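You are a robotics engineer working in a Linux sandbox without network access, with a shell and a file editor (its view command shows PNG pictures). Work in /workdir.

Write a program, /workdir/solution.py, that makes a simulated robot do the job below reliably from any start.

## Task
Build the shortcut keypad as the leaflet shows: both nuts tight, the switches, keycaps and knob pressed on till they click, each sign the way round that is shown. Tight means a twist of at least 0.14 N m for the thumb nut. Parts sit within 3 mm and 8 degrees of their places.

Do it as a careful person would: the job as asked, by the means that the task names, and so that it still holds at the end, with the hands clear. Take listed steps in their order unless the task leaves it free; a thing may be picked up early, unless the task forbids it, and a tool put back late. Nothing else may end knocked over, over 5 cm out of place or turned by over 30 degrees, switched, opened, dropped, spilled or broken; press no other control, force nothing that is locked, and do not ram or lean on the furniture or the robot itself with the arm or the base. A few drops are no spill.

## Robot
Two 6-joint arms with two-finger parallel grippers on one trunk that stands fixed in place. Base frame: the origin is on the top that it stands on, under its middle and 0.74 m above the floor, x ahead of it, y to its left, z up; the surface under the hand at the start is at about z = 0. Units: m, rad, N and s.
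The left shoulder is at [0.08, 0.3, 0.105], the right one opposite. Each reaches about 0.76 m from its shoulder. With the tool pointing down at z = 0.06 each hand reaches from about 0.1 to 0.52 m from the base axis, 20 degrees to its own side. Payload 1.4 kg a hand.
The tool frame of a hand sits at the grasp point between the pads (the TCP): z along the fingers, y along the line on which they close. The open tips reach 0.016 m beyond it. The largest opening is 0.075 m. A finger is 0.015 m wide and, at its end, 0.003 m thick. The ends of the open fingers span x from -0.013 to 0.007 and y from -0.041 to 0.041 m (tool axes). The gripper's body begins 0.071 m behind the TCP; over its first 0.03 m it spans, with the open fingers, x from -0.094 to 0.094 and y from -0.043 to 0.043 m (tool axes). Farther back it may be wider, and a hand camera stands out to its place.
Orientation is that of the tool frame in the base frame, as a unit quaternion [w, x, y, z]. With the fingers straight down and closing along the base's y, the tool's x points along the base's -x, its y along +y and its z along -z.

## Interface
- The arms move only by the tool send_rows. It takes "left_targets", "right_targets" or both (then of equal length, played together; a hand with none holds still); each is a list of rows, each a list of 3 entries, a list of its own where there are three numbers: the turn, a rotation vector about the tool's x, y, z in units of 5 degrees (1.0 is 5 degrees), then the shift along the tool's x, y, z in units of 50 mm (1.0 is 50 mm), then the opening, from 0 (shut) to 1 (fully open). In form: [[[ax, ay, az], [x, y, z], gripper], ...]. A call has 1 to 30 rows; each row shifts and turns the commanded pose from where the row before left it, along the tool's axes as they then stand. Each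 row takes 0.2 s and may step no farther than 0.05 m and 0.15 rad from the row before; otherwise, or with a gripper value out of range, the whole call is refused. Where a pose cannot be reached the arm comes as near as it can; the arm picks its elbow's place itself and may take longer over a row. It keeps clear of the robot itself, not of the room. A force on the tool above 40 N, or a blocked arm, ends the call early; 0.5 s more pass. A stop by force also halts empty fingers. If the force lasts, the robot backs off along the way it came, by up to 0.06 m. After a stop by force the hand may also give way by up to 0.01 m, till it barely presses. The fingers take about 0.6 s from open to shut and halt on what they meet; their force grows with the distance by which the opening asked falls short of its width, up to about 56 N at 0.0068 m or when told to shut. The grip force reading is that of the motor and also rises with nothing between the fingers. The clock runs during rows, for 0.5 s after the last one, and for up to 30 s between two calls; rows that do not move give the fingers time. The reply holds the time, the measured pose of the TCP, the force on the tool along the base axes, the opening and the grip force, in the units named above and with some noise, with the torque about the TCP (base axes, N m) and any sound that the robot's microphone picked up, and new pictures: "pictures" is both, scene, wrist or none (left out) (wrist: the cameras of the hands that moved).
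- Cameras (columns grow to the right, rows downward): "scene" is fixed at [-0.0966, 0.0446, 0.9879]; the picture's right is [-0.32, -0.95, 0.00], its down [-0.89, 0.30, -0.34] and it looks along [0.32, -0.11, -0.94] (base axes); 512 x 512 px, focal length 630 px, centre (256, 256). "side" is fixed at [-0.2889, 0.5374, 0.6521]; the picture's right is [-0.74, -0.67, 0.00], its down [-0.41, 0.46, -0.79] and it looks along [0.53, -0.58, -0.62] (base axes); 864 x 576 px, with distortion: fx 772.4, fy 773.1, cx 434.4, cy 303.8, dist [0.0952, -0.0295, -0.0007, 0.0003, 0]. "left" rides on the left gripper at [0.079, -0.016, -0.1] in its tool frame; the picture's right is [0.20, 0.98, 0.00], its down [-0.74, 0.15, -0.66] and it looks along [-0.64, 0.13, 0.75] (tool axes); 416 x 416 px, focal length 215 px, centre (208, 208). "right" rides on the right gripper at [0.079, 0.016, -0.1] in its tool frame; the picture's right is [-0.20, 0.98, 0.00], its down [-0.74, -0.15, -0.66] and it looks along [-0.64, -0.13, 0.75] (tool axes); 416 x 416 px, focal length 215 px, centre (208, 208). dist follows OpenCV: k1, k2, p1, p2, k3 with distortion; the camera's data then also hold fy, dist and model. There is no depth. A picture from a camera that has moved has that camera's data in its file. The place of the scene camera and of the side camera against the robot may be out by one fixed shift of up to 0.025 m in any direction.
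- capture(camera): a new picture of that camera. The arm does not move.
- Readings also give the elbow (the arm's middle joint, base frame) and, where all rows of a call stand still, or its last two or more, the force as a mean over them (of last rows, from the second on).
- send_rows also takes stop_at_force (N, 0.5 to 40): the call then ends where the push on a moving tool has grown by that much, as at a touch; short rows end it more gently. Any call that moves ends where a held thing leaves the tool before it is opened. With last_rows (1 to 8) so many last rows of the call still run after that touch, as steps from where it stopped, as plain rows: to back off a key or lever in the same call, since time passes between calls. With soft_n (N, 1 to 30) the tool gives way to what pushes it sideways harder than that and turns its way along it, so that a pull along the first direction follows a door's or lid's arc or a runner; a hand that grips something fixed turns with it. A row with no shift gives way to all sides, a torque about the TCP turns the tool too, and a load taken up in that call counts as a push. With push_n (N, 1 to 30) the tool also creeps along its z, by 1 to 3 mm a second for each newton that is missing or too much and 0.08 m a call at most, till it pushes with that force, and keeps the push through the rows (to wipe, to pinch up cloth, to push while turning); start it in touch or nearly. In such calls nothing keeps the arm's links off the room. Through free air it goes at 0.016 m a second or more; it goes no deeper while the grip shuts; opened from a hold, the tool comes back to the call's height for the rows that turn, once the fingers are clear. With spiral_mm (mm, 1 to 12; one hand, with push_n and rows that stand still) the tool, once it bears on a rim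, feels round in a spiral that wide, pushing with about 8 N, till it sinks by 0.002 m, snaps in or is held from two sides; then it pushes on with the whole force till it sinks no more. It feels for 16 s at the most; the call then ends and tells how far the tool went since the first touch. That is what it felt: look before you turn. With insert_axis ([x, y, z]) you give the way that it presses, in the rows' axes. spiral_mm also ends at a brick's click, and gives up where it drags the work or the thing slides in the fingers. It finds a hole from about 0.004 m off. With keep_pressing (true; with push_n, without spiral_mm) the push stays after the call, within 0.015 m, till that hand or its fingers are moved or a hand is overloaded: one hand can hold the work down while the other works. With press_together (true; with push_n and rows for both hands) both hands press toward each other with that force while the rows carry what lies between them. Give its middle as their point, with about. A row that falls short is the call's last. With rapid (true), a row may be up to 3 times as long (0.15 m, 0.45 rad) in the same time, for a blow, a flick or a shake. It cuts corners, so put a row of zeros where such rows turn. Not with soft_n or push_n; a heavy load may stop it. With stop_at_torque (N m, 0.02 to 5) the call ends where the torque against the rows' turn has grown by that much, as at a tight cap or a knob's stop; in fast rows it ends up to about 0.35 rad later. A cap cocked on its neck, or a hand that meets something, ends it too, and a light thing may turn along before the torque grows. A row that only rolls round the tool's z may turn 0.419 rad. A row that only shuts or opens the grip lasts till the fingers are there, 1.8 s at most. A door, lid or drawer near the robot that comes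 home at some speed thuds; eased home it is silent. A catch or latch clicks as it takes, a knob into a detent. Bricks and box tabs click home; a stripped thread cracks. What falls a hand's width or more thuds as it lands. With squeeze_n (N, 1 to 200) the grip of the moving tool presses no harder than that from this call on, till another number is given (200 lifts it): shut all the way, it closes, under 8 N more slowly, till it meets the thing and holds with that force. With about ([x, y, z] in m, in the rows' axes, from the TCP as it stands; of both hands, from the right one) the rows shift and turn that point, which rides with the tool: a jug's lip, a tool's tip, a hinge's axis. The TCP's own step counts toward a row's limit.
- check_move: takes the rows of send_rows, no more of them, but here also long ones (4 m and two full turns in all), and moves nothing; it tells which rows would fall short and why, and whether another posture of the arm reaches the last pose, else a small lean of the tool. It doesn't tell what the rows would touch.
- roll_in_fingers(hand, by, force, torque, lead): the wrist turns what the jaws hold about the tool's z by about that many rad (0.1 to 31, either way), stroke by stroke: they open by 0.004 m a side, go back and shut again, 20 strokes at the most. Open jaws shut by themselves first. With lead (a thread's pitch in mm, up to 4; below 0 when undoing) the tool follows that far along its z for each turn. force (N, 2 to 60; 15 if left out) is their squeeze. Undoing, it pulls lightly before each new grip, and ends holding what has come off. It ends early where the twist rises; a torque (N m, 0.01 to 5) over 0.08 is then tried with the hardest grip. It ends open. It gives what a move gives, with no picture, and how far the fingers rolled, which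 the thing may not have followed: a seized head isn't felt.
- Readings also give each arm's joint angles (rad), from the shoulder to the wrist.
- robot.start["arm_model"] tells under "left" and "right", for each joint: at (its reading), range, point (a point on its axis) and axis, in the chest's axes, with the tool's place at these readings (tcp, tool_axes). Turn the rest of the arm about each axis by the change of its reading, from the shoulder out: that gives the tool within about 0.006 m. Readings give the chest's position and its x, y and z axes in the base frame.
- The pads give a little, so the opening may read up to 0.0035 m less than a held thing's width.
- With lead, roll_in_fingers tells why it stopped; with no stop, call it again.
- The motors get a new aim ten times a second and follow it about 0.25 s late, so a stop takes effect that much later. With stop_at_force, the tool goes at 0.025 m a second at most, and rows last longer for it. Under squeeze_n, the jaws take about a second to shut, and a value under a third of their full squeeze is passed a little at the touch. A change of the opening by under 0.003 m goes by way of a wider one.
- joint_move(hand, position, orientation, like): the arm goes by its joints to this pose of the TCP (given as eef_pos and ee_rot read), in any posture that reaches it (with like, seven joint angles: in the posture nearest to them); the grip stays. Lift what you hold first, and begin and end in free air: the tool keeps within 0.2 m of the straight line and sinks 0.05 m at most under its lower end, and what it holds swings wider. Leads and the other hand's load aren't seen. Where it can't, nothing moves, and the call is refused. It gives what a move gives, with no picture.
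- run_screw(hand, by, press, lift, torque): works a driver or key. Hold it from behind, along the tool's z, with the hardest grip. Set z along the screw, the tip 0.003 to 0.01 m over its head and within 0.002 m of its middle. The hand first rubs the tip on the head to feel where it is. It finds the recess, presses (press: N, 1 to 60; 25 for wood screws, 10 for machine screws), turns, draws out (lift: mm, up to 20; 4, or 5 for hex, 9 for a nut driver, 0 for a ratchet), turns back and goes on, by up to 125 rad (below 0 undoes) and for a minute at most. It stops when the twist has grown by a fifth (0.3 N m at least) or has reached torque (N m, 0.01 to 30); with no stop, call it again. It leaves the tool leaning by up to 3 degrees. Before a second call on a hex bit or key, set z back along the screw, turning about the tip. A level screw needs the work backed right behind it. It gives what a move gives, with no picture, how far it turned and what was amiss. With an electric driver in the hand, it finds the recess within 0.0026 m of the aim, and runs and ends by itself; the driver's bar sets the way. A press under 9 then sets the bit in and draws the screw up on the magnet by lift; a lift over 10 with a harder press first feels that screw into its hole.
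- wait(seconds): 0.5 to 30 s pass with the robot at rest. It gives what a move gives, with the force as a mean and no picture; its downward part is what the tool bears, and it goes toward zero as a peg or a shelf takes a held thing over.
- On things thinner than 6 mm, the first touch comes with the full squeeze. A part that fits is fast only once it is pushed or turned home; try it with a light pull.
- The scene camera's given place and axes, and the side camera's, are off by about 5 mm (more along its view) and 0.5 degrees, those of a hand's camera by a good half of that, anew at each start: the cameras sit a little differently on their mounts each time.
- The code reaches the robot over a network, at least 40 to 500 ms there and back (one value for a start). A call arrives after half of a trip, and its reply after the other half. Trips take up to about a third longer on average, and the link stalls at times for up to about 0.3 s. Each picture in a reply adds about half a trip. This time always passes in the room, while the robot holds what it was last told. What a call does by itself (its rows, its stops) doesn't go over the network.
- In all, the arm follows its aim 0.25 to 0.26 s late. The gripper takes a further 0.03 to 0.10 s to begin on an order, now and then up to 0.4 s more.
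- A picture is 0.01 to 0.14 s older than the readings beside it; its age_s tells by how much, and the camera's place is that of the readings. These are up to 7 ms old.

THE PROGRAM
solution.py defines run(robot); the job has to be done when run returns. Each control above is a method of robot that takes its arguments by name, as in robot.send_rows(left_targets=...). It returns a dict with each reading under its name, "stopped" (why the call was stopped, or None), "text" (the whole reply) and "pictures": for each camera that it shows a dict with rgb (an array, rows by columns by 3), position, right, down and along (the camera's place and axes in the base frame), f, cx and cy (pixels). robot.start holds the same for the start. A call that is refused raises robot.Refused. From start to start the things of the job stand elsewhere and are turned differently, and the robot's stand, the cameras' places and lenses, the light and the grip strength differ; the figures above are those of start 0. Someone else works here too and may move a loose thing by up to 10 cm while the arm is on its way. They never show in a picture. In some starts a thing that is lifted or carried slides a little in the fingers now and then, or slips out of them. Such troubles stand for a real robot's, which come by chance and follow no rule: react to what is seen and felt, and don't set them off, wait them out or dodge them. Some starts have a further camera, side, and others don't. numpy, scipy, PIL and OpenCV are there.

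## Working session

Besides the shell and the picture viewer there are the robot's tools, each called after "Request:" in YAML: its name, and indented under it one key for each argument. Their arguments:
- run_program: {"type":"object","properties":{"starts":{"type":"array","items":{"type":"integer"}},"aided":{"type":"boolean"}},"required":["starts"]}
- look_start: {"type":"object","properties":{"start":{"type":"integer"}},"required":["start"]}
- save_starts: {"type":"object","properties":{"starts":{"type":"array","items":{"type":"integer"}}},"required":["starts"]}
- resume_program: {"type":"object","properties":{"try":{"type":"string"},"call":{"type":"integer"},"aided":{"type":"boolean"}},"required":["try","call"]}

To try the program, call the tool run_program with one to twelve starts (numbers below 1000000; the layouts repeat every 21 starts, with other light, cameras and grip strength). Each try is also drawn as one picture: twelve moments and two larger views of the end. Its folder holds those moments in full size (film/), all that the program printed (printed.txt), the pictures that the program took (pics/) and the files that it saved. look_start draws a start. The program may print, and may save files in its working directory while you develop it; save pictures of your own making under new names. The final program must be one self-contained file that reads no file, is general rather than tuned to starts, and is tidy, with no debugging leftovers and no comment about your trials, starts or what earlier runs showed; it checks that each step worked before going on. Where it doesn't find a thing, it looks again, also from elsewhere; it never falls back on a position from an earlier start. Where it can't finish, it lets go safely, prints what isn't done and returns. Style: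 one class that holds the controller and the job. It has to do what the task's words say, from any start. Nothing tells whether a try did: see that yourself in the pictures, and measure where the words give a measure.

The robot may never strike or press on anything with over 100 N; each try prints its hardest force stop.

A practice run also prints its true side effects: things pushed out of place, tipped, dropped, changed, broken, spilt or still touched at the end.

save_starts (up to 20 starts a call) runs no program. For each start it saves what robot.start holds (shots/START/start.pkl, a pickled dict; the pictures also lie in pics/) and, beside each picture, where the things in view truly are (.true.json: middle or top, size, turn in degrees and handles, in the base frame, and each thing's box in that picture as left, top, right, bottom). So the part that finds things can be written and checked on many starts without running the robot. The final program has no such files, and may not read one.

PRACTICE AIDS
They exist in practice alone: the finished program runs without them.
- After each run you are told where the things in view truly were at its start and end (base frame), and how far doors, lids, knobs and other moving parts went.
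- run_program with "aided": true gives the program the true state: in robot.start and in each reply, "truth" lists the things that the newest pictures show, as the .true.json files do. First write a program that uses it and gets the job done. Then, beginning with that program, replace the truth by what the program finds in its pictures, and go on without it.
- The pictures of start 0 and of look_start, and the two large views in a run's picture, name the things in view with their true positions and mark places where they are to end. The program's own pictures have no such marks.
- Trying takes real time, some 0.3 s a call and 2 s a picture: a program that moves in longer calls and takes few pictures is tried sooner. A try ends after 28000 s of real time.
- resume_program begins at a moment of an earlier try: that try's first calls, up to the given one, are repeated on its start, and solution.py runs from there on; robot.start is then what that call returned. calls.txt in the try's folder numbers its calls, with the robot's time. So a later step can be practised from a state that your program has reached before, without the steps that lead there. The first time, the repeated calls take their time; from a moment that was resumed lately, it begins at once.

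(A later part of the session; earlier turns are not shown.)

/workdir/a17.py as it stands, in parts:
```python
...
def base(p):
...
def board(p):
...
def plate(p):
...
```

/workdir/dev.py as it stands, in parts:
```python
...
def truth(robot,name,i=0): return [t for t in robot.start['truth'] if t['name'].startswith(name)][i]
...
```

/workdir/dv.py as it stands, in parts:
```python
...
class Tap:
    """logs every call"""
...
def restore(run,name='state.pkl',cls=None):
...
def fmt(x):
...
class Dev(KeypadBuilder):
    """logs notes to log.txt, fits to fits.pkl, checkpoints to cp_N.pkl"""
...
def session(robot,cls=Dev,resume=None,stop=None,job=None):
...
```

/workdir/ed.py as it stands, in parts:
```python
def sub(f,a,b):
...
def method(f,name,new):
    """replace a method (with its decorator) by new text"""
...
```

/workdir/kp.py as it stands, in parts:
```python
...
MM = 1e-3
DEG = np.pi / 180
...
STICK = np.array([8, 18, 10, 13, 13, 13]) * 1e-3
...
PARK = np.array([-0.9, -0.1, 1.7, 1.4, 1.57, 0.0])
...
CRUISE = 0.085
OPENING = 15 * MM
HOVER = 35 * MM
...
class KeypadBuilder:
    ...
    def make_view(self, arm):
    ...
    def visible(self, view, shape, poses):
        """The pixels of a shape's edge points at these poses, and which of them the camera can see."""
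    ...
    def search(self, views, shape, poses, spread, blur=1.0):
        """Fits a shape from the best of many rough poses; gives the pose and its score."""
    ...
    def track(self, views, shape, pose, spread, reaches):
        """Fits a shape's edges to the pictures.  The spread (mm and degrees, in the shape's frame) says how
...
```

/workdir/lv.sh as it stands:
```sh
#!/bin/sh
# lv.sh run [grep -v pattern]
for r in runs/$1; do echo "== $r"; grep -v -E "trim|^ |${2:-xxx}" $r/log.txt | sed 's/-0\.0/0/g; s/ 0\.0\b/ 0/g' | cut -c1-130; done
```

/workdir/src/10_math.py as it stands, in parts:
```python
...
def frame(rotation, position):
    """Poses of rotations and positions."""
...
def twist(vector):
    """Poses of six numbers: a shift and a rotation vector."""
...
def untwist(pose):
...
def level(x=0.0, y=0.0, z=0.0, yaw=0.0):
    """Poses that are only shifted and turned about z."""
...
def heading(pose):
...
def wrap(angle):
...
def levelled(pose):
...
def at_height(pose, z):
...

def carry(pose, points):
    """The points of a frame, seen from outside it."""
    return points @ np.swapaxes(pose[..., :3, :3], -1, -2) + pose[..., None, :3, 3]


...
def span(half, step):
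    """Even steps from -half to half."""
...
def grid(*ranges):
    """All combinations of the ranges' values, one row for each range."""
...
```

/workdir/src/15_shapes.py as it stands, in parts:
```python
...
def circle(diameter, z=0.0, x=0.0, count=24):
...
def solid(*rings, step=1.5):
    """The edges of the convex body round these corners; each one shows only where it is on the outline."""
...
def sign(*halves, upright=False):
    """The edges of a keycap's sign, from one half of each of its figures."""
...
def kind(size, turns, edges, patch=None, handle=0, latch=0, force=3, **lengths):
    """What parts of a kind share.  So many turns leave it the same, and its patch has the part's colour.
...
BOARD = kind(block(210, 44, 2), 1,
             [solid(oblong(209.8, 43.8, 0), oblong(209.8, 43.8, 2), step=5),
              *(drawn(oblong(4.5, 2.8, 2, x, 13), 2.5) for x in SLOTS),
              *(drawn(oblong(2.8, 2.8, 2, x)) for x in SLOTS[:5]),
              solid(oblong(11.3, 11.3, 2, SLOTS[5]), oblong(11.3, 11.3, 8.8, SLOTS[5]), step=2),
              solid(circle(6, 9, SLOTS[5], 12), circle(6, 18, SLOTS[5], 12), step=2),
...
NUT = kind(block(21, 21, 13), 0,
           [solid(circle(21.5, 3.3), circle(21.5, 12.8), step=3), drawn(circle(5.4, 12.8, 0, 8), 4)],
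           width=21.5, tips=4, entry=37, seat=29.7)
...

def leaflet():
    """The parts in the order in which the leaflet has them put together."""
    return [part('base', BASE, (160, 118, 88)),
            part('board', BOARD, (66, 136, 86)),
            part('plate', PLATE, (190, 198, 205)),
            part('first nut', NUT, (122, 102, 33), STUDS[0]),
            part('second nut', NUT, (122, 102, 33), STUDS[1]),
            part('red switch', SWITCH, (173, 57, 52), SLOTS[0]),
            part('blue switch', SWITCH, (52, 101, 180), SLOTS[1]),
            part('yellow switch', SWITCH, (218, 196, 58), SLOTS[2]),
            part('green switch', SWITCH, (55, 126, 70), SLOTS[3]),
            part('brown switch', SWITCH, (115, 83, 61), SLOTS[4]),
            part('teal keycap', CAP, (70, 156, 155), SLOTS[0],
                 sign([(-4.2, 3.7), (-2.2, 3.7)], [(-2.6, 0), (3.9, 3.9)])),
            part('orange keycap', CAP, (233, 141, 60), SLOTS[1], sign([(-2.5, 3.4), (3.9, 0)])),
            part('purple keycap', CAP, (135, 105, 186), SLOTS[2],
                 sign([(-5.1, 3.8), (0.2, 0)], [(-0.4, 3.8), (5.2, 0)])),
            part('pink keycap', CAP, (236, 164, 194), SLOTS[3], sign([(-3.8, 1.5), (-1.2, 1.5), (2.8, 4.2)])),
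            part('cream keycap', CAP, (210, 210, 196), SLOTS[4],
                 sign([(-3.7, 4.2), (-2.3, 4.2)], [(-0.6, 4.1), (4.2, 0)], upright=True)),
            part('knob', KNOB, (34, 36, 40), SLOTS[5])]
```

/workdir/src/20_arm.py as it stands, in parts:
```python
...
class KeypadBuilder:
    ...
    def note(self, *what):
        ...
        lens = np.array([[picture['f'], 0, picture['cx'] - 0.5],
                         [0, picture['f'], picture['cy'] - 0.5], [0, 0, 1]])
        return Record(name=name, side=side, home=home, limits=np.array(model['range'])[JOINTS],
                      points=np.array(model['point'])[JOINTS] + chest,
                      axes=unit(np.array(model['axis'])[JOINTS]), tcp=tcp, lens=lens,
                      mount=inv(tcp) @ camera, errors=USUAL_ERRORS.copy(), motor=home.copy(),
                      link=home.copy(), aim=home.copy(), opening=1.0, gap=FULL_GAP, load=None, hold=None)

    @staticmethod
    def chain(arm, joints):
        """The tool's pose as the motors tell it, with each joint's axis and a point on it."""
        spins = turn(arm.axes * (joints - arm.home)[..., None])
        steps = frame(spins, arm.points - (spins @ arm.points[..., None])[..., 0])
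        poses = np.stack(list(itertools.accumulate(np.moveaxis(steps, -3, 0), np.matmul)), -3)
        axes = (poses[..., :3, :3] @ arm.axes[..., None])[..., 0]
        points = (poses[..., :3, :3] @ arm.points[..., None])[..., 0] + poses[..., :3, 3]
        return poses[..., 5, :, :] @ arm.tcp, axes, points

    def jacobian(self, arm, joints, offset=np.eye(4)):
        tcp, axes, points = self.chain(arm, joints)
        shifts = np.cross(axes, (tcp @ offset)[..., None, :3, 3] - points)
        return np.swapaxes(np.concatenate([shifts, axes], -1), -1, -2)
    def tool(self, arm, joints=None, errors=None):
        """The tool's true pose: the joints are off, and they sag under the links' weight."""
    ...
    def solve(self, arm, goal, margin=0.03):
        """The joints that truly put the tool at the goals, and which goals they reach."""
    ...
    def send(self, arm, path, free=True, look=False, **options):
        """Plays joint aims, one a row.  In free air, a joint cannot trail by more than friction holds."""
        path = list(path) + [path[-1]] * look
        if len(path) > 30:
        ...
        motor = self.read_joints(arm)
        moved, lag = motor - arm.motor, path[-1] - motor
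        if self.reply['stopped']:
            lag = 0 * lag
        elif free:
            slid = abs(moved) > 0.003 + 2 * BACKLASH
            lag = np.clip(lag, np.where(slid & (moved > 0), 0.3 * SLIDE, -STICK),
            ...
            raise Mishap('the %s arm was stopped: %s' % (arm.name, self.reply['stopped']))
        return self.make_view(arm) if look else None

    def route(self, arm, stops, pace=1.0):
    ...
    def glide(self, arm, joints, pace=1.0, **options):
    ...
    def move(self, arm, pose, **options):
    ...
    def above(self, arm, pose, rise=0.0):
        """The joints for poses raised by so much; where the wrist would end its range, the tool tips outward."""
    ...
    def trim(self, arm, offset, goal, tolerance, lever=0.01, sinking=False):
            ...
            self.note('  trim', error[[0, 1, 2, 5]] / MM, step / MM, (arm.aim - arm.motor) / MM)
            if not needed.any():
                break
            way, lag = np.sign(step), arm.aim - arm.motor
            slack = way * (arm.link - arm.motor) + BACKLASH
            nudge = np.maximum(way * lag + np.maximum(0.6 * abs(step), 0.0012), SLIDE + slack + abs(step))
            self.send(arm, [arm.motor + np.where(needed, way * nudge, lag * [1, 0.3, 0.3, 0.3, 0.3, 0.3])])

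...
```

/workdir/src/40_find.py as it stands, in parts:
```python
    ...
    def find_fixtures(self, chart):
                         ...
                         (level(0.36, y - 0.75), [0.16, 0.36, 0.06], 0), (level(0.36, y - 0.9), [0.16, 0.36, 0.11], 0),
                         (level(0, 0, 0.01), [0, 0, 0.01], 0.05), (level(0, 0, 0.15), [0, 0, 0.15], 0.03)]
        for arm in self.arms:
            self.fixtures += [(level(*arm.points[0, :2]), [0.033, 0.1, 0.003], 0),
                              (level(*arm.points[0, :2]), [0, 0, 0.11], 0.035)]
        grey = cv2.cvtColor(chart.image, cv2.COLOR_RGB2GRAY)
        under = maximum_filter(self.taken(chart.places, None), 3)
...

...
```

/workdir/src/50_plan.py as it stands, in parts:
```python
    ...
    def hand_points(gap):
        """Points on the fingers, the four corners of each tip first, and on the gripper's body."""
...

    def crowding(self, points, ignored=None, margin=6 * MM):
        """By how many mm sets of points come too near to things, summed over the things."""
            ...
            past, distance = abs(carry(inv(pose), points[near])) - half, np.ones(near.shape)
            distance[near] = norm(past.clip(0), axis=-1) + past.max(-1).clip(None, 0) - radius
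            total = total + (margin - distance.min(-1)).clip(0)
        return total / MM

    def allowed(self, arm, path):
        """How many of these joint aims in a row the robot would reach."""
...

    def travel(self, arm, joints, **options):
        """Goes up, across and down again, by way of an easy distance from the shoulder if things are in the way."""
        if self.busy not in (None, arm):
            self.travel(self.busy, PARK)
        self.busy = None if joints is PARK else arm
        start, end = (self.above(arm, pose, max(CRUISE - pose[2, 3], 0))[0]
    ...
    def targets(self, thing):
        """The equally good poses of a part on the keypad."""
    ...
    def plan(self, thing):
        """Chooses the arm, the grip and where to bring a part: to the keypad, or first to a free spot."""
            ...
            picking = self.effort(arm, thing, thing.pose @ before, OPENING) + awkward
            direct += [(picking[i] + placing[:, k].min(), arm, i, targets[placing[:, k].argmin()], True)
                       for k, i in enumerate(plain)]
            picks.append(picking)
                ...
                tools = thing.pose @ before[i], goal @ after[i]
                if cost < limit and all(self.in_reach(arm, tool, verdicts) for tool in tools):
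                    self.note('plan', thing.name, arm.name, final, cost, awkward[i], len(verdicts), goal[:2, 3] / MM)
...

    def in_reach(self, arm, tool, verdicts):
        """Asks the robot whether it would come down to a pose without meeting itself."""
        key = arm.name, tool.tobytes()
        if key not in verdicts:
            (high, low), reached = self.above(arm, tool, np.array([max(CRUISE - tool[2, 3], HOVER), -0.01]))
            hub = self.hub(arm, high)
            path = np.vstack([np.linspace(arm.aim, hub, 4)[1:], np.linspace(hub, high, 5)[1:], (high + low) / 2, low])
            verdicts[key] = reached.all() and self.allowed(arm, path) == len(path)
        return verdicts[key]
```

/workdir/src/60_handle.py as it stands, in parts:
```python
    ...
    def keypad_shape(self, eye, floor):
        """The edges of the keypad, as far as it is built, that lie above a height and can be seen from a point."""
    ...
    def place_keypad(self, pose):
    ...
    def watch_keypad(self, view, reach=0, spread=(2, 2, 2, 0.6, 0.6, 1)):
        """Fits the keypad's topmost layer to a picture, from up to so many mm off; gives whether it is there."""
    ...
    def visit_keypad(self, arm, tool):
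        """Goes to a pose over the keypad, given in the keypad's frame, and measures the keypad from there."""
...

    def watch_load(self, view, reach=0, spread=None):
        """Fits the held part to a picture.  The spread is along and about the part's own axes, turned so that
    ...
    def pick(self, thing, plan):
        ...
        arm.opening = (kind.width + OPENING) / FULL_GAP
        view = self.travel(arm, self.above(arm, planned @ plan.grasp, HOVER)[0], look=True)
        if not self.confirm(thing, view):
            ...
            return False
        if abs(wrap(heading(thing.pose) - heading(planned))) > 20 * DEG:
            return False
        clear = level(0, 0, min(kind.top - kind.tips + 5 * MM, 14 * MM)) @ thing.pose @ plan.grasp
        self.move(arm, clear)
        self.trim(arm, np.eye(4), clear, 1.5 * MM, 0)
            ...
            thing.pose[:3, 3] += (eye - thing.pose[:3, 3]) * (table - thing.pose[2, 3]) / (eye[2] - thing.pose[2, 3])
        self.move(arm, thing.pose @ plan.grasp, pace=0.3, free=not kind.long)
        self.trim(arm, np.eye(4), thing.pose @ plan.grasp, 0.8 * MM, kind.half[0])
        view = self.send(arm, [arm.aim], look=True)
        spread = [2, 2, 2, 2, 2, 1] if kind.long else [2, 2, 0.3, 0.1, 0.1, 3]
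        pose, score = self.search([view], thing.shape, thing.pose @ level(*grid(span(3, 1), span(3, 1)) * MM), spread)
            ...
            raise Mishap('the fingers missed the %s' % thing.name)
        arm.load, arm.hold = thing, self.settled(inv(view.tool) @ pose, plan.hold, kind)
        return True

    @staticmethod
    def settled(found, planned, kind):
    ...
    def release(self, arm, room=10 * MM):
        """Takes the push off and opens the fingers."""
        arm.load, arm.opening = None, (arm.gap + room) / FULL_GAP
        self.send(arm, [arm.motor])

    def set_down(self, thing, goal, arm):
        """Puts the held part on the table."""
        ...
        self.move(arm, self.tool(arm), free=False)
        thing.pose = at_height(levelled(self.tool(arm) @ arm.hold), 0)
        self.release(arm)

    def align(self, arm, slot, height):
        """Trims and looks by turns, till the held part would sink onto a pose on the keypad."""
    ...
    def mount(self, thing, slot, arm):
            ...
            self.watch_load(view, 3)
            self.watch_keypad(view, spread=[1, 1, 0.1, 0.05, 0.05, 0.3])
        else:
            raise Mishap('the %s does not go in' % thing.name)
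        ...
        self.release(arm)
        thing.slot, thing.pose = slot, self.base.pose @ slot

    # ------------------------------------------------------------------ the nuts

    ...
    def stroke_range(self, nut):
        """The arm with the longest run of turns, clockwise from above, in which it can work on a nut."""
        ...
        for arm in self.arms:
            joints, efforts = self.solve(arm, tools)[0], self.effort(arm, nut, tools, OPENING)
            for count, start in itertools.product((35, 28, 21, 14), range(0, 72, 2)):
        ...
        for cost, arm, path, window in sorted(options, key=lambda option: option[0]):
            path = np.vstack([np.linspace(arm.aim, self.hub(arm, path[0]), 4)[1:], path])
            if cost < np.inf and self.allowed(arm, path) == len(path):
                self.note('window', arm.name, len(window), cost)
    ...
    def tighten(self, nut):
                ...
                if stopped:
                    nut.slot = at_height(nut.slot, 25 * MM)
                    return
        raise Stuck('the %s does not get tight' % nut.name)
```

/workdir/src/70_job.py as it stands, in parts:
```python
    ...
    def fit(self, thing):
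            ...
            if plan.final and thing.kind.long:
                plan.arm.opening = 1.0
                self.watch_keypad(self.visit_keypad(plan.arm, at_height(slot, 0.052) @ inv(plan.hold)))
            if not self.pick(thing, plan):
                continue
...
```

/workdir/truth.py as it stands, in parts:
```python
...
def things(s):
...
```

```bash
cd /workdir
python3 - <<'E'
from ed import *
sub('20_arm.py',"""        if self.reply['stopped']:
            lag = 0 * lag
        elif free:
""","""        short = any('out of reach' in key for key in self.reply)
        if self.reply['stopped']:
            lag = 0 * lag
        elif free or short:
""")
sub('20_arm.py',"""        return self.make_view(arm) if look else None
""","""        if short:
            self.note('short', [value for key, value in self.reply.items() if 'out of reach' in key])
        return self.make_view(arm) if look else None
""")
sub('20_arm.py',"""            if not needed.any():
                break
            way, lag = np.sign(step), arm.aim - arm.motor
""","""            way, lag = np.sign(step), arm.aim - arm.motor
            if not needed.any() or (abs(lag) > 1.6 * STICK).any():
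                break
""")
sub('20_arm.py',"lag * [1, 0.3, 0.3, 0.3, 0.3, 0.3])])","lag * [1, 0.3, 0.3, 0.3, 0.3, 0.3])], free=False)")
sub('10_math.py','''def carry(pose''','''def backed(tool, distance):
    """A pose of the tool, drawn back along its fingers."""
    return tool @ level(z=-distance)


def carry(pose''')
sub('15_shapes.py',"def leaflet():","MAST = solid(circle(100, 0, count=32), circle(100, 42, count=32), step=5)\n\n\ndef leaflet():")
sub('40_find.py',"""                         (level(0, 0, 0.01), [0, 0, 0.01], 0.05), (level(0, 0, 0.15), [0, 0, 0.15], 0.03)]
        for arm in self.arms:
            self.fixtures += [(level(*arm.points[0, :2]), [0.033, 0.1, 0.003], 0),
                              (level(*arm.points[0, :2]), [0, 0, 0.11], 0.035)]
""","""                         ]
        views = [view for view in self.views if self.visible(view, MAST, np.eye(4))[1].sum() > 25]
        mast = self.search(views, MAST, level(*grid(span(21, 3), span(21, 3)) * MM), [3, 3, 1, 0.1, 0.1, 0.1], 1.3)[0]
        self.fixtures += [(mast, [0, 0, height], radius) for height, radius in ((0.05, 0.051), (0.1, 0.036), (0.4, 0.025))]
        for arm in self.arms:
            foot = twist(arm.errors[2]) @ level(*arm.points[0, :2])
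            self.fixtures += [(foot, [0.033, 0.1, 0.003], 0), (foot, [0, 0, 0.14], 0.04)]
""")
sub('50_plan.py',"""            distance[near] = norm(past.clip(0), axis=-1) + past.max(-1).clip(None, 0) - radius
""","""            past = np.c_[self.outside(past[:, :2]) - radius, past[:, 2]]
            distance[near] = self.outside(past)
""")
sub('50_plan.py',"    def crowding(",'''    @staticmethod
    def outside(past):
        """The distance from a box of points that lie so far past each of its sides; negative inside."""
        return norm(past.clip(0), axis=-1) + past.max(-1).clip(None, 0)

    def crowding(''')
sub('50_plan.py',"direct += [(picking[i] + placing[:, k].min(), arm, i, targets[placing[:, k].argmin()], True)\n                       for k, i in enumerate(plain)]",
"""swings = abs(wrap(heading(targets) - heading(thing.pose))) * (0.7 if thing.kind.long else 0.1)
            direct += [(picking[i] + costs.min(), arm, i, targets[costs.argmin()], True)
                       for i, costs in zip(plain, placing.T + swings)]""")
method('50_plan.py','in_reach','''
    def in_reach(self, arm, tool, verdicts):
        """Asks the robot whether it would come down to a pose, and a little past it, without meeting itself."""
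        key = arm.name, tool.tobytes()
        if key not in verdicts:
            self.make_way(arm)
            hover = backed(tool, HOVER)
            poses = [at_height(hover, max(CRUISE, hover[2, 3])), hover, backed(tool, HOVER / 2),
                     *(level(*np.array([[0, 0, -12], [4, 0, 0], [0, 4, 0], [-4, 0, 0], [0, -4, 0]]).T * MM) @ tool)]
            joints, reached = self.above(arm, np.array(poses))
            hub = self.hub(arm, joints[0])
            path = np.vstack([np.linspace(arm.aim, hub, 4)[1:], np.linspace(hub, joints[0], 5)[1:-1], joints])
            verdicts[key] = reached.all() and self.allowed(arm, path) == len(path)
        return verdicts[key]
''')
sub('50_plan.py',"""        if self.busy not in (None, arm):
            self.travel(self.busy, PARK)
        self.busy =""","""        self.make_way(arm)
        self.busy =""")
sub('50_plan.py',"    def travel(",'''    def make_way(self, arm):
        """Parks the other arm."""
        if self.busy not in (None, arm):
            self.travel(self.busy, PARK)

    def travel(''')
sub('60_handle.py',"            joints, efforts = self.solve(arm, tools)[0]","            joints, efforts = self.solve(arm, tools)[0]")
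sub('60_handle.py',"""            path = np.vstack([np.linspace(arm.aim, self.hub(arm, path[0]), 4)[1:], path])
""","""            self.make_way(arm)
            path = np.vstack([np.linspace(arm.aim, self.hub(arm, path[0]), 4)[1:], path])
""")
sub('60_handle.py',"self.above(arm, planned @ plan.grasp, HOVER)[0]","self.above(arm, backed(planned @ plan.grasp, HOVER))[0]")
sub('60_handle.py',"""> 20 * DEG:
            return False
        clear = level(0, 0, min(kind.top - kind.tips + 5 * MM, 14 * MM)) @ thing.pose @ plan.grasp
""","""> 20 * DEG or not self.in_reach(arm, thing.pose @ plan.grasp, {}):
            return False
        clear = backed(thing.pose @ plan.grasp, min(kind.top - kind.tips + 6 * MM, 15 * MM))
""")
sub('60_handle.py',"""        self.move(arm, thing.pose @ plan.grasp, pace=0.3, free=not kind.long)
""","""        self.move(arm, thing.pose @ plan.grasp, pace=0.3, free=False)
""")
sub('60_handle.py',"""        view = self.send(arm, [arm.aim], look=True)
        spread =""","""        view = self.send(arm, [arm.motor], free=False, look=True)
        spread =""")
sub('60_handle.py',"""plan.hold, kind)
        return True
""","""plan.hold, kind)
        self.move(arm, backed(view.tool, HOVER), pace=0.5)
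        return True
""")
sub('60_handle.py',"""        self.send(arm, [arm.motor])

""","""        self.send(arm, [arm.motor], free=False)

    def withdraw(self, arm):
        self.move(arm, backed(self.tool(arm), 25 * MM), pace=0.4)

""")
sub('60_handle.py',"""levelled(self.tool(arm) @ arm.hold), 0)
        self.release(arm)
""","""levelled(self.tool(arm) @ arm.hold), 0)
        self.release(arm)
        self.withdraw(arm)
""")
sub('60_handle.py',"""        thing.slot, thing.pose = slot, self.base.pose @ slot
""","""        thing.slot, thing.pose = slot, self.base.pose @ slot
        self.withdraw(arm)
""")
sub('60_handle.py',"""                    nut.slot = at_height(nut.slot, 25 * MM)
                    return
""","""                    nut.slot = at_height(nut.slot, 25 * MM)
                    return self.withdraw(arm)
""")
sub('60_handle.py',"    def watch_load(",'''    def measure_studs(self, arm, tool):
        """Measures the keypad with an empty hand: from its middle, where both studs show, and from a pose where
        a long part will hide them."""
        arm.opening = 1.0
        middle = frame(tool[:3, :3], [*tool[:2, 0] * 0.02, tool[2, 3] + 0.01])
        views = [self.visit_keypad(arm, middle), self.move(arm, self.base.pose @ tool, look=True)]
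        floor = 14 * MM if self.board.slot is None else BOARD.seat + MM
        shape = self.keypad_shape(views[0].camera[:3, 3], floor)
        pose = self.track(views, shape, levelled(self.base.pose), [3, 3, 3, 0.6, 0.6, 1], (2, 2, 1.5, 1.5))
        self.note('studs', untwist(inv(self.base.pose) @ pose) / np.repeat([MM, DEG], 3), views[0], shape, pose)
        self.place_keypad(self.track(views[1:], shape, pose, [1, 1, 0.2, 0.1, 0.1, 0.1], (1.5, 1.5)))
        self.note('studs', untwist(inv(pose) @ self.base.pose) / np.repeat([MM, DEG], 3), views[1], shape, self.base.pose)

    def watch_load(''')
sub('70_job.py',"""                plan.arm.opening = 1.0
                self.watch_keypad(self.visit_keypad(plan.arm, at_height(slot, 0.052) @ inv(plan.hold)))
""","""                self.measure_studs(plan.arm, at_height(slot, 0.052) @ inv(plan.hold))
""")
sub('60_handle.py',"""            self.watch_keypad(view, spread=[1, 1, 0.1, 0.05, 0.05, 0.3])
""","""            if kind is not BOARD:
                self.watch_keypad(view, spread=[1, 1, 0.1, 0.05, 0.05, 0.3])
""")
E
./mk.sh; cat > t22.py <<'E'
# plan all layouts from truth with the check_move oracle
from dv import *
import truth
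def plans(robot,layouts):
  o=restore('x_63','found.pkl')
  for s in layouts:
    b=Dev(Tap(robot));notes=[];b.note=lambda *w:notes.append(w);b.make_way=lambda a:0;b.T=truth.things(s)
    if s==layouts[0]:
        for a in b.arms: b.glide(a,PARK)
        arms=b.arms
    b.arms=arms
    for i,th in enumerate(b.things):
        t=tru_(b,th)[i==4];th.pose=level(*t['centre'][:2],0.01 if i in(1,2) else 0,t['yaw']*DEG)@level(0,.007*(i==0))
    y=b.plate.pose[1,3];foot=level(b.plate.pose[0,3]+.1,y)
    b.fixtures=[(foot@twist([0,0,0,0,.5,0])@level(.05,0,.15),[.05,.27,.17],0)]+[(np.eye(4),[0,0,h],r) for h,r in((.05,.051),(.1,.036),(.4,.025))]
    for a in b.arms: f=level(*a.points[0,:2]);b.fixtures+=[(f,[.033,.1,.003],0),(f,[0,0,.14],.04)]
    b.clutter=cKDTree([[9,9]]);out=''
    for th in b.things[1:]:
        try:
            p=b.plan(th);n=notes[-1];tool=th.pose@p.grasp;c=b.crowding(carry(tool,b.hand_points(th.kind.width+OPENING)),th,0)
            if n[4]>7.6 or n[6]>12 or c>0: out+=' [%s %s%s c%.0f aw%.1f n%d pen%.1f]'%(th.name[:4]+th.name[-3:],n[2][0],'' if n[3] else '*',n[4],n[5],n[6],c)
        except Stuck: out+=' [%s STUCK %s]'%(th.name,fmt(th.pose[:2,3]*1e3))
        th.slot=inv(b.base.pose)@b.targets(th)[0];th.pose=b.targets(th)[0]
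        if th.kind is NUT:
            try: b.stroke_range(th);out+=' w%d'%notes[-1][2]
            except Stuck: out+=' NOWINDOW'
    open('log.txt','a').write('%d %s\n'%(s,out))
def tru_(b,th):
    k=th.name.split();key={'base':'keypad base','board':'circuit','plate':'switch plate','nut':'thumb nut','knob':'knurled'}.get(k[-1],k[0]+' key')
    return [t for t in b.T if t['name'].startswith(key)]
E
cat > solution.py <<'E'
import sys; sys.path.insert(0,'/workdir')
from dv import *
import t22
class X(Dev):
    def tighten(s,nut):
        super().tighten(nut)
        if nut is not s.things[4]: return
def run(robot):
    s=int(os.getcwd().split('start')[-1])
    if s==0: t22.plans(robot,list(range(21)))
    else: session(robot,stop='yellow switch')
E
```

```text
(no output)
```

Request:
run_program:
  starts: [0,63,64,66,74]
  aided: true

```text
start 0: the program crashed; ended at 5 s after 2 calls; force stops 0; side effects: none; picture: runs/040_start0/film.png
truly, at the start (base frame, m): keypad base middle [0.202, -0.019, 0.019], turned -92.0 degrees; circuit board middle [0.297, -0.05, 0.019], turned -90.0 degrees; switch plate middle [0.371, -0.051, 0.012], turned -85.0 degrees; thumb nut middle [0.233, 0.14, 0.007], turned -83.0 degrees; thumb nut middle [0.014, 0.071, 0.007], turned 162.0 degrees; red key switch middle [0.007, 0.189, 0.008], turned -52.0 degrees; blue key switch middle [0.358, 0.239, 0.008], turned 14.0 degrees; yellow key switch middle [0.068, 0.091, 0.008], turned -13.0 degrees; green key switch middle [0.037, 0.137, 0.008], turned -5.0 degrees; brown key switch middle [0.084, 0.023, 0.008], turned -74.0 degrees; teal keycap middle [0.093, -0.043, 0.006], turned 22.0 degrees; orange keycap middle [0.052, -0.096, 0.006], turned -179.0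 degrees; purple keycap middle [0.203, -0.235, 0.006], turned 2.0 degrees; pink keycap middle [0.155, -0.318, 0.006], turned 169.0 degrees; cream keycap middle [0.202, -0.295, 0.006], turned 50.0 degrees; knurled knob middle [0.401, -0.263, 0.009], turned 60.0 degrees
truly, at the end (base frame, m): keypad base middle [0.202, -0.019, 0.019], turned -92.0 degrees; circuit board middle [0.297, -0.05, 0.019], turned -90.0 degrees; switch plate middle [0.371, -0.051, 0.012], turned -85.0 degrees; thumb nut middle [0.233, 0.14, 0.007], turned -83.0 degrees; thumb nut middle [0.014, 0.071, 0.007], turned 162.0 degrees; red key switch middle [0.007, 0.189, 0.008], turned -52.0 degrees; blue key switch middle [0.358, 0.239, 0.008], turned 14.0 degrees; yellow key switch middle [0.068, 0.091, 0.008], turned -13.0 degrees; green key switch middle [0.037, 0.137, 0.008], turned -5.0 degrees; brown key switch middle [0.084, 0.023, 0.008], turned -74.0 degrees; teal keycap middle [0.093, -0.043, 0.006], turned 22.0 degrees; orange keycap middle [0.052, -0.096, 0.006], turned -179.0 degrees; purple keycap middle [0.203, -0.235, 0.006], turned 2.0 degrees; pink keycap middle [0.155, -0.318, 0.006], turned 169.0 degrees; cream keycap middle [0.202, -0.295, 0.006], turned 50.0 degrees; knurled knob middle [0.401, -0.263, 0.009], turned 60.0 degrees
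Traceback (most recent call last):
  File "solution.py", line 10, in run
    if s==0: t22.plans(robot,list(range(21)))
             ~~~~~~~~~^^^^^^^^^^^^^^^^^^^^^^^
  File "/workdir/t22.py", line 13, in plans
    t=tru_(b,th)[i==4];th.pose=level(*t['centre'][:2],0.01 if i in(1,2) else 0,t['yaw']*DEG)@level(0,.007*(i==0))
      ~~~~~~~~~~^^^^^^
IndexError: list index out of range

start 63: the program ran to its end; ended at 461 s after 321 calls; force stops 1, the hardest at 40 N; side effects: none; picture: runs/040_start63/film.png
truly, at the start (base frame, m): keypad base middle [0.202, -0.019, 0.019], turned -92.0 degrees; circuit board middle [0.297, -0.05, 0.019], turned -90.0 degrees; switch plate middle [0.371, -0.051, 0.012], turned -85.0 degrees; thumb nut middle [0.233, 0.14, 0.007], turned -83.0 degrees; thumb nut middle [0.014, 0.071, 0.007], turned 162.0 degrees; red key switch middle [0.007, 0.189, 0.008], turned -52.0 degrees; blue key switch middle [0.358, 0.239, 0.008], turned 14.0 degrees; yellow key switch middle [0.068, 0.091, 0.008], turned -13.0 degrees; green key switch middle [0.037, 0.137, 0.008], turned -5.0 degrees; brown key switch middle [0.084, 0.023, 0.008], turned -74.0 degrees; teal keycap middle [0.093, -0.043, 0.006], turned 22.0 degrees; orange keycap middle [0.052, -0.096, 0.006], turned -179.0 degrees; purple keycap middle [0.203, -0.235, 0.006], turned 2.0 degrees; pink keycap middle [0.155, -0.318, 0.006], turned 169.0 degrees; cream keycap middle [0.202, -0.295, 0.006], turned 50.0 degrees; knurled knob middle [0.401, -0.263, 0.009], turned 60.0 degrees
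truly, at the end (base frame, m): keypad base middle [0.202, -0.018, 0.019], turned -92.0 degrees; circuit board middle [0.209, -0.018, 0.027], turned -93.0 degrees; switch plate middle [0.209, -0.018, 0.023], turned -93.0 degrees; thumb nut middle [0.213, 0.077, 0.032], turned -134.0 degrees; thumb nut middle [0.014, 0.071, 0.007], turned 162.0 degrees; red key switch middle [0.007, 0.189, 0.008], turned -52.0 degrees; blue key switch middle [0.358, 0.239, 0.008], turned 14.0 degrees; yellow key switch middle [0.068, 0.091, 0.008], turned -13.0 degrees; green key switch middle [0.037, 0.137, 0.008], turned -5.0 degrees; brown key switch middle [0.084, 0.023, 0.008], turned -74.0 degrees; teal keycap middle [0.093, -0.043, 0.006], turned 22.0 degrees; orange keycap middle [0.052, -0.096, 0.006], turned -179.0 degrees; purple keycap middle [0.203, -0.235, 0.006], turned 2.0 degrees; pink keycap middle [0.155, -0.318, 0.006], turned 169.0 degrees; cream keycap middle [0.202, -0.295, 0.006], turned 50.0 degrees; knurled knob middle [0.401, -0.263, 0.009], turned 60.0 degrees
EXC Mishap('the left arm was stopped: stopped in row 4 (left hand): the force on the tool passed its limit at 40 N (the readings are from after the stop); the commanded pose is now the measured one')
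cpu 97

start 64: the program ran to its end; ended at 136 s after 43 calls; force stops 0; side effects: none; picture: runs/040_start64/film.png
truly, at the start (base frame, m): keypad base middle [0.118, -0.071, 0.019], turned 93.0 degrees; circuit board middle [0.346, -0.059, 0.019], turned -87.0 degrees; switch plate middle [0.435, -0.059, 0.012], turned -91.0 degrees; thumb nut middle [0.439, 0.083, 0.007], turned -23.0 degrees; thumb nut middle [0.153, 0.262, 0.007], turned 134.0 degrees; red key switch middle [0.228, 0.185, 0.008], turned -138.0 degrees; blue key switch middle [0.187, -0.191, 0.008], turned -149.0 degrees; yellow key switch middle [0.242, -0.004, 0.008], turned 76.0 degrees; green key switch middle [0.333, 0.195, 0.008], turned -159.0 degrees; brown key switch middle [0.384, 0.224, 0.008], turned 126.0 degrees; teal keycap middle [0.031, -0.102, 0.006], turned 130.0 degrees; orange keycap middle [0.441, -0.281, 0.006], turned 76.0 degrees; purple keycap middle [0.195, -0.046, 0.006], turned 128.0 degrees; pink keycap middle [0.242, -0.353, 0.006], turned 48.0 degrees; cream keycap middle [0.286, -0.296, 0.006], turned -52.0 degrees; knurled knob middle [0.227, -0.131, 0.009], turned 48.0 degrees
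truly, at the end (base frame, m): keypad base middle [0.118, -0.071, 0.019], turned 93.0 degrees; circuit board middle [0.343, -0.063, 0.019], turned -86.0 degrees; switch plate middle [0.435, -0.059, 0.012], turned -91.0 degrees; thumb nut middle [0.439, 0.083, 0.007], turned -23.0 degrees; thumb nut middle [0.153, 0.262, 0.007], turned 134.0 degrees; red key switch middle [0.228, 0.185, 0.008], turned -138.0 degrees; blue key switch middle [0.187, -0.191, 0.008], turned -149.0 degrees; yellow key switch middle [0.242, -0.004, 0.008], turned 76.0 degrees; green key switch middle [0.333, 0.195, 0.008], turned -159.0 degrees; brown key switch middle [0.384, 0.224, 0.008], turned 126.0 degrees; teal keycap middle [0.031, -0.102, 0.006], turned 130.0 degrees; orange keycap middle [0.441, -0.281, 0.006], turned 76.0 degrees; purple keycap middle [0.195, -0.046, 0.006], turned 128.0 degrees; pink keycap middle [0.242, -0.353, 0.006], turned 48.0 degrees; cream keycap middle [0.286, -0.296, 0.006], turned -52.0 degrees; knurled knob middle [0.227, -0.131, 0.009], turned 48.0 degrees
EXC Mishap('the board slipped out of the fingers')
cpu 80

start 66: the program ran to its end; ended at 256 s after 153 calls; force stops 0; side effects: kp board is still touched; picture: runs/040_start66/film.png
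truly, at the start (base frame, m): keypad base middle [0.215, -0.013, 0.019], turned -87.0 degrees; circuit board middle [0.343, 0.266, 0.009], turned 151.0 degrees; switch plate middle [0.399, -0.056, 0.012], turned -88.0 degrees; thumb nut middle [0.297, 0.13, 0.007], turned -127.0 degrees; thumb nut middle [0.247, 0.15, 0.007], turned -113.0 degrees; red key switch middle [0.347, 0.103, 0.008], turned 162.0 degrees; blue key switch middle [0.14, -0.02, 0.008], turned 60.0 degrees; yellow key switch middle [-0.004, 0.209, 0.008], turned -40.0 degrees; green key switch middle [0.285, 0.035, 0.008], turned -79.0 degrees; brown key switch middle [0.158, 0.153, 0.008], turned 165.0 degrees; teal keycap middle [0.36, -0.271, 0.006], turned -172.0 degrees; orange keycap middle [0.285, 0.07, 0.006], turned 109.0 degrees; purple keycap middle [0.121, -0.098, 0.006], turned 162.0 degrees; pink keycap middle [0.04, -0.077, 0.006], turned 85.0 degrees; cream keycap middle [0.248, -0.26, 0.006], turned -138.0 degrees; knurled knob middle [0.15, -0.26, 0.009], turned 16.0 degrees
truly, at the end (base frame, m): keypad base middle [0.215, -0.013, 0.019], turned -87.0 degrees; circuit board middle [0.221, -0.007, 0.051], turned -87.0 degrees; switch plate middle [0.399, -0.056, 0.012], turned -88.0 degrees; thumb nut middle [0.297, 0.13, 0.007], turned -127.0 degrees; thumb nut middle [0.247, 0.15, 0.007], turned -113.0 degrees; red key switch middle [0.347, 0.103, 0.008], turned 162.0 degrees; blue key switch middle [0.14, -0.02, 0.008], turned 60.0 degrees; yellow key switch middle [-0.004, 0.209, 0.008], turned -40.0 degrees; green key switch middle [0.285, 0.035, 0.008], turned -79.0 degrees; brown key switch middle [0.158, 0.153, 0.008], turned 165.0 degrees; teal keycap middle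 [0.36, -0.271, 0.006], turned -172.0 degrees; orange keycap middle [0.285, 0.07, 0.006], turned 109.0 degrees; purple keycap middle [0.121, -0.098, 0.006], turned 162.0 degrees; pink keycap middle [0.04, -0.077, 0.006], turned 85.0 degrees; cream keycap middle [0.248, -0.26, 0.006], turned -138.0 degrees; knurled knob middle [0.15, -0.26, 0.009], turned 16.0 degrees
EXC Mishap('the board does not go in')
cpu 91

start 74: the program ran to its end; ended at 203 s after 100 calls; force stops 0; side effects: none; picture: runs/040_start74/film.png
truly, at the start (base frame, m): keypad base middle [0.232, -0.081, 0.019], turned -77.0 degrees; circuit board middle [0.352, -0.102, 0.019], turned -95.0 degrees; switch plate middle [0.455, -0.108, 0.01], turned -85.0 degrees; thumb nut middle [0.045, 0.073, 0.007], turned 32.0 degrees; thumb nut middle [0.341, 0.089, 0.007], turned -116.0 degrees; red key switch middle [0.234, -0.259, 0.008], turned -53.0 degrees; blue key switch middle [0.417, 0.141, 0.008], turned -136.0 degrees; yellow key switch middle [0.312, 0.141, 0.008], turned -30.0 degrees; green key switch middle [0.104, 0.176, 0.008], turned -142.0 degrees; brown key switch middle [0.16, 0.108, 0.008], turned 77.0 degrees; teal keycap middle [0.137, -0.035, 0.006], turned 95.0 degrees; orange keycap middle [0.26, -0.38, 0.006], turned 161.0 degrees; purple keycap middle [0.139, -0.246, 0.006], turned -72.0 degrees; pink keycap middle [0.289, -0.229, 0.006], turned 1.0 degrees; cream keycap middle [0.397, -0.317, 0.006], turned -53.0 degrees; knurled knob middle [0.116, -0.15, 0.009], turned -84.0 degrees
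truly, at the end (base frame, m): keypad base middle [0.232, -0.081, 0.019], turned -77.0 degrees; circuit board middle [0.239, -0.08, 0.027], turned -76.0 degrees; switch plate middle [0.477, -0.105, 0.008], turned -84.0 degrees; thumb nut middle [0.045, 0.073, 0.007], turned 32.0 degrees; thumb nut middle [0.341, 0.089, 0.007], turned -116.0 degrees; red key switch middle [0.234, -0.259, 0.008], turned -53.0 degrees; blue key switch middle [0.417, 0.141, 0.008], turned -136.0 degrees; yellow key switch middle [0.312, 0.141, 0.008], turned -30.0 degrees; green key switch middle [0.104, 0.176, 0.008], turned -142.0 degrees; brown key switch middle [0.16, 0.108, 0.008], turned 77.0 degrees; teal keycap middle [0.137, -0.035, 0.006], turned 95.0 degrees; orange keycap middle [0.26, -0.38, 0.006], turned 161.0 degrees; purple keycap middle [0.139, -0.246, 0.006], turned -72.0 degrees; pink keycap middle [0.289, -0.229, 0.006], turned 1.0 degrees; cream keycap middle [0.397, -0.317, 0.006], turned -53.0 degrees; knurled knob middle [0.116, -0.15, 0.009], turned -84.0 degrees
EXC Mishap('the right arm was stopped: stopped in row 1 (right hand): the held thing left the tool; the commanded pose is now the measured one')
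cpu 80
```

```bash
cd /workdir; ./lv.sh 040_start63 'checkp|stroke.*None|keypad|load|before|confirm' | cut -c1-150; ./lv.sh 040_start64 'checkp' | head -24;  ./lv.sh 040_start66 'checkp' | head -16; ./lv.sh 040_start74 checkp | tail -22
```

```text
== runs/040_start63
32 71s plan board right True 0.39 0.00 2 [210.9 -9.1]
35 108s studs [0.5 -0.1 2.1 0.6 -1.1 -0.1] #1
35 108s studs [-0.1 -0.3 -0.1 0 0 0.1] #2
47 120s gap 10.7
55 128s sunk 30.7 [0.4 -0.3 2.4 -0.8 -2.0 0.1] 1.9 []
56 129s sunk 24.3 [0.6 0.1 1.0 -0.8 -2.1 0] 3.7 []
57 130s sunk 18.0 [0.5 0.2 0.5 -0.9 -2.3 0] 4.0 []
58 130s pressed [0.5 -0.1 -1.3 -1.1 -2.4 0] 4.0 []
59 131s eased [1.3 0.2 -1.2 -1.0 -2.6 0] 0.19 []
65 139s plan plate left True 1.2 0.00 2 [209.6 -9.9]
68 147s studs [0.2 0 -0.4 0.1 -0.2 -0.1] #7
68 147s studs [0.1 0 -0.2 0 0 -0.1] #8
78 158s gap 47.8
90 170s sunk 31.7 [1.1 0.2 1.2 0.4 -2.1 -0.2] 0.67 []
91 170s sunk 26.3 [0.7 0 -0.4 0.3 -2.1 -0.3] 2.5 []
92 171s sunk 21.0 [0.6 0 1.4 0.3 -2.0 -0.3] 3.2 []
93 172s pressed [0.6 0.2 -0.8 0.3 -1.9 -0.2] 3.6 []
94 173s eased [1.0 0 -0.2 0.3 -2.0 -0.2] 0.36 []
98 175s plan first nut left True 0.29 0.00 2 [212.7 84.9]
104 185s table -1.1 9.6
113 194s gap 19.7
133 213s sunk 29.7 [-0.7 0.2 -0.1 0.5 1.3 -0.2] 0.46 []
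134 214s pressed [-0.6 0.3 -0.2 0.5 1.2 -0.3] 4.1 []
135 215s eased [-0.8 -0.1 0.4 0.5 1.2 -0.4] 0.55 []
138 217s window left 35 6.3
197 338s stroke 2246.9 21.4 [-1.3 0.8 0] 0.00 stopped in row 3 (left hand): the torque grew by the amount asked; the commanded pos
201 346s draw 42.2 35.0 None
205 352s stroke 2257.0 20.4 [7.8 1.0 -2.4] -5.0 stopped in row 2 (left hand): the torque grew by the amount asked; the commanded p
209 362s draw 41.7 40.0 None
213 368s stroke 2269.3 20.4 [-0.1 1.3 -1.3] -4.0 stopped in row 3 (left hand): the torque grew by the amount asked; the commanded 
217 377s draw 41.8 27.0 None
221 383s stroke 2284.6 20.8 [5.9 1.2 -2.2] -4.0 stopped in row 3 (left hand): the torque grew by the amount asked; the commanded p
225 392s draw 42.6 23.0 None
229 399s stroke 2309.4 20.9 [3.2 1.1 -1.1] -7.0 stopped in row 3 (left hand): the torque grew by the amount asked; the commanded p
233 404s draw -0.18 5.0 stopped in row 4 (left hand): the torque grew by the amount asked; the commanded pose is now the measured 
249 406s plan second nut left False 10.3 5.5 14 [380.0 60.0]
282 425s plan second nut right False 11.1 2.5 28 [300.0 -60.0]
306 442s plan second nut left False 12.0 4.2 19 [300.0 100.0]
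Traceback (most recent call last):
kp.Mishap: the left arm was stopped: stopped in row 4 (left hand): the force on the tool passed its limit at 40 N (the readings ar
== runs/040_start64
32 81s plan board right True 3.9 1.0 2 [119.9 -73.1]
34 117s keypad 0.44 [-0.6 -0.9 -2.1 2.7 -1.3 -0.1] #0
35 120s studs [-0.3 -0.5 1.5 -1.8 0.7 0] #1
35 120s studs [0.1 0.2 0 0 0 0] #2
37 127s confirm board 0.47 [-0.6 0.1 0.6] #3
41 131s before 0.46 [0.3 -0.7 -0.3 0 -0.2 0] #4
42 133s gap 11.0
Traceback (most recent call last):
kp.Mishap: the board slipped out of the fingers
== runs/040_start66
32 69s plan board left True 2.8 1.0 2 [218.9 -13.3]
35 107s keypad 0.43 [0.0 -1.8 -0.5 -1.0 -0.3 0.3] #0
36 109s studs [-0.5 0 0 -0.6 -0.9 0.4] #1
36 109s studs [0.0 -0.3 -0.1 0 0 0] #2
39 117s confirm board 0.01 [-3.6 1.3 -3.7] #3
52 138s plan board left True 2.8 1.0 2 [217.2 -12.6]
55 154s keypad 0.43 [0.2 0.2 -0.2 0.9 0.9 -0.1] #4
56 156s studs [-0.1 -0.2 -0.1 -0.7 -0.3 0.1] #5
56 156s studs [0.0 0 0 0 0 0] #6
59 165s confirm board 0.40 [0 -0.4 0.7] #7
69 173s before 0.45 [0.4 0.2 0.2 0.2 0 0] #8
70 174s gap 11.0
74 184s load 0.49 [0.3 0 -0.1 0 0.6 -0.4] #9
80 189s sunk 30.7 [-0.4 0 2.0 -0.6 1.6 -0.1] 03 []
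81 190s sunk 24.3 [-0.1 -0.3 1.1 -0.7 1.3 -0.1] 2.1 []
35 121s studs [0.0 -0.4 -0.1 -0.5 -0.2 0] #1
35 121s studs [0.0 -0.2 -0.1 0 0.1 0] #2
37 124s confirm board 0.46 [-0.7 -1.8 -1.0] #3
51 139s before 0.43 [0.7 -0.3 0.2 0.1 0.4 0.2] #4
52 142s gap 11.5
55 146s load 0.32 [-1.1 1.4 -4.3 0.2 -1.5 -0.8] #5
67 160s sunk 30.7 [2.3 -1.0 1.3 -2.1 -1.9 -0.2] 2.1 []
68 161s sunk 24.3 [1.8 -0.7 7.3 -2.0 -1.7 -0.3] 9.1 []
69 162s load 0.34 [0.8 -0.5 4.6 -0.3 1.3 0.1] #6
78 173s sunk 30.7 [1.3 -1.2 -2.0 -3.1 -1.5 -0.1] 0.67 []
79 174s sunk 24.3 [1.0 -0.9 -1.7 -3.3 -1.6 -0.2] 2.1 []
80 175s sunk 18.0 [1.1 -0.8 -0.7 -3.2 -1.6 -0.2] 1.8 []
81 176s pressed [0.4 -1.2 -0.9 -3.4 -1.4 -0.1] 3.6 []
82 177s eased [1.3 -1.5 -1.1 -3.5 -1.7 -0.1] 0.00 []
86 180s plan plate right True 3.1 0.00 2 [242.5 -76.0]
88 184s keypad 0.48 [0.2 0.2 -0.5 0.1 -0.1 0.1] #7
89 186s studs [0.1 0 0.1 0 0 -0.1] #8
89 186s studs [0.1 0 0 0 0 0] #9
91 191s confirm plate 0.77 [4.4 -0.5 0.4] #10
99 200s before 0.74 [-0.9 -1.1 0.7 0.1 -0.2 0.2] #11
Traceback (most recent call last):
kp.Mishap: the right arm was stopped: stopped in row 1 (right hand): the held thing left the tool; the commanded pose is now the m
```

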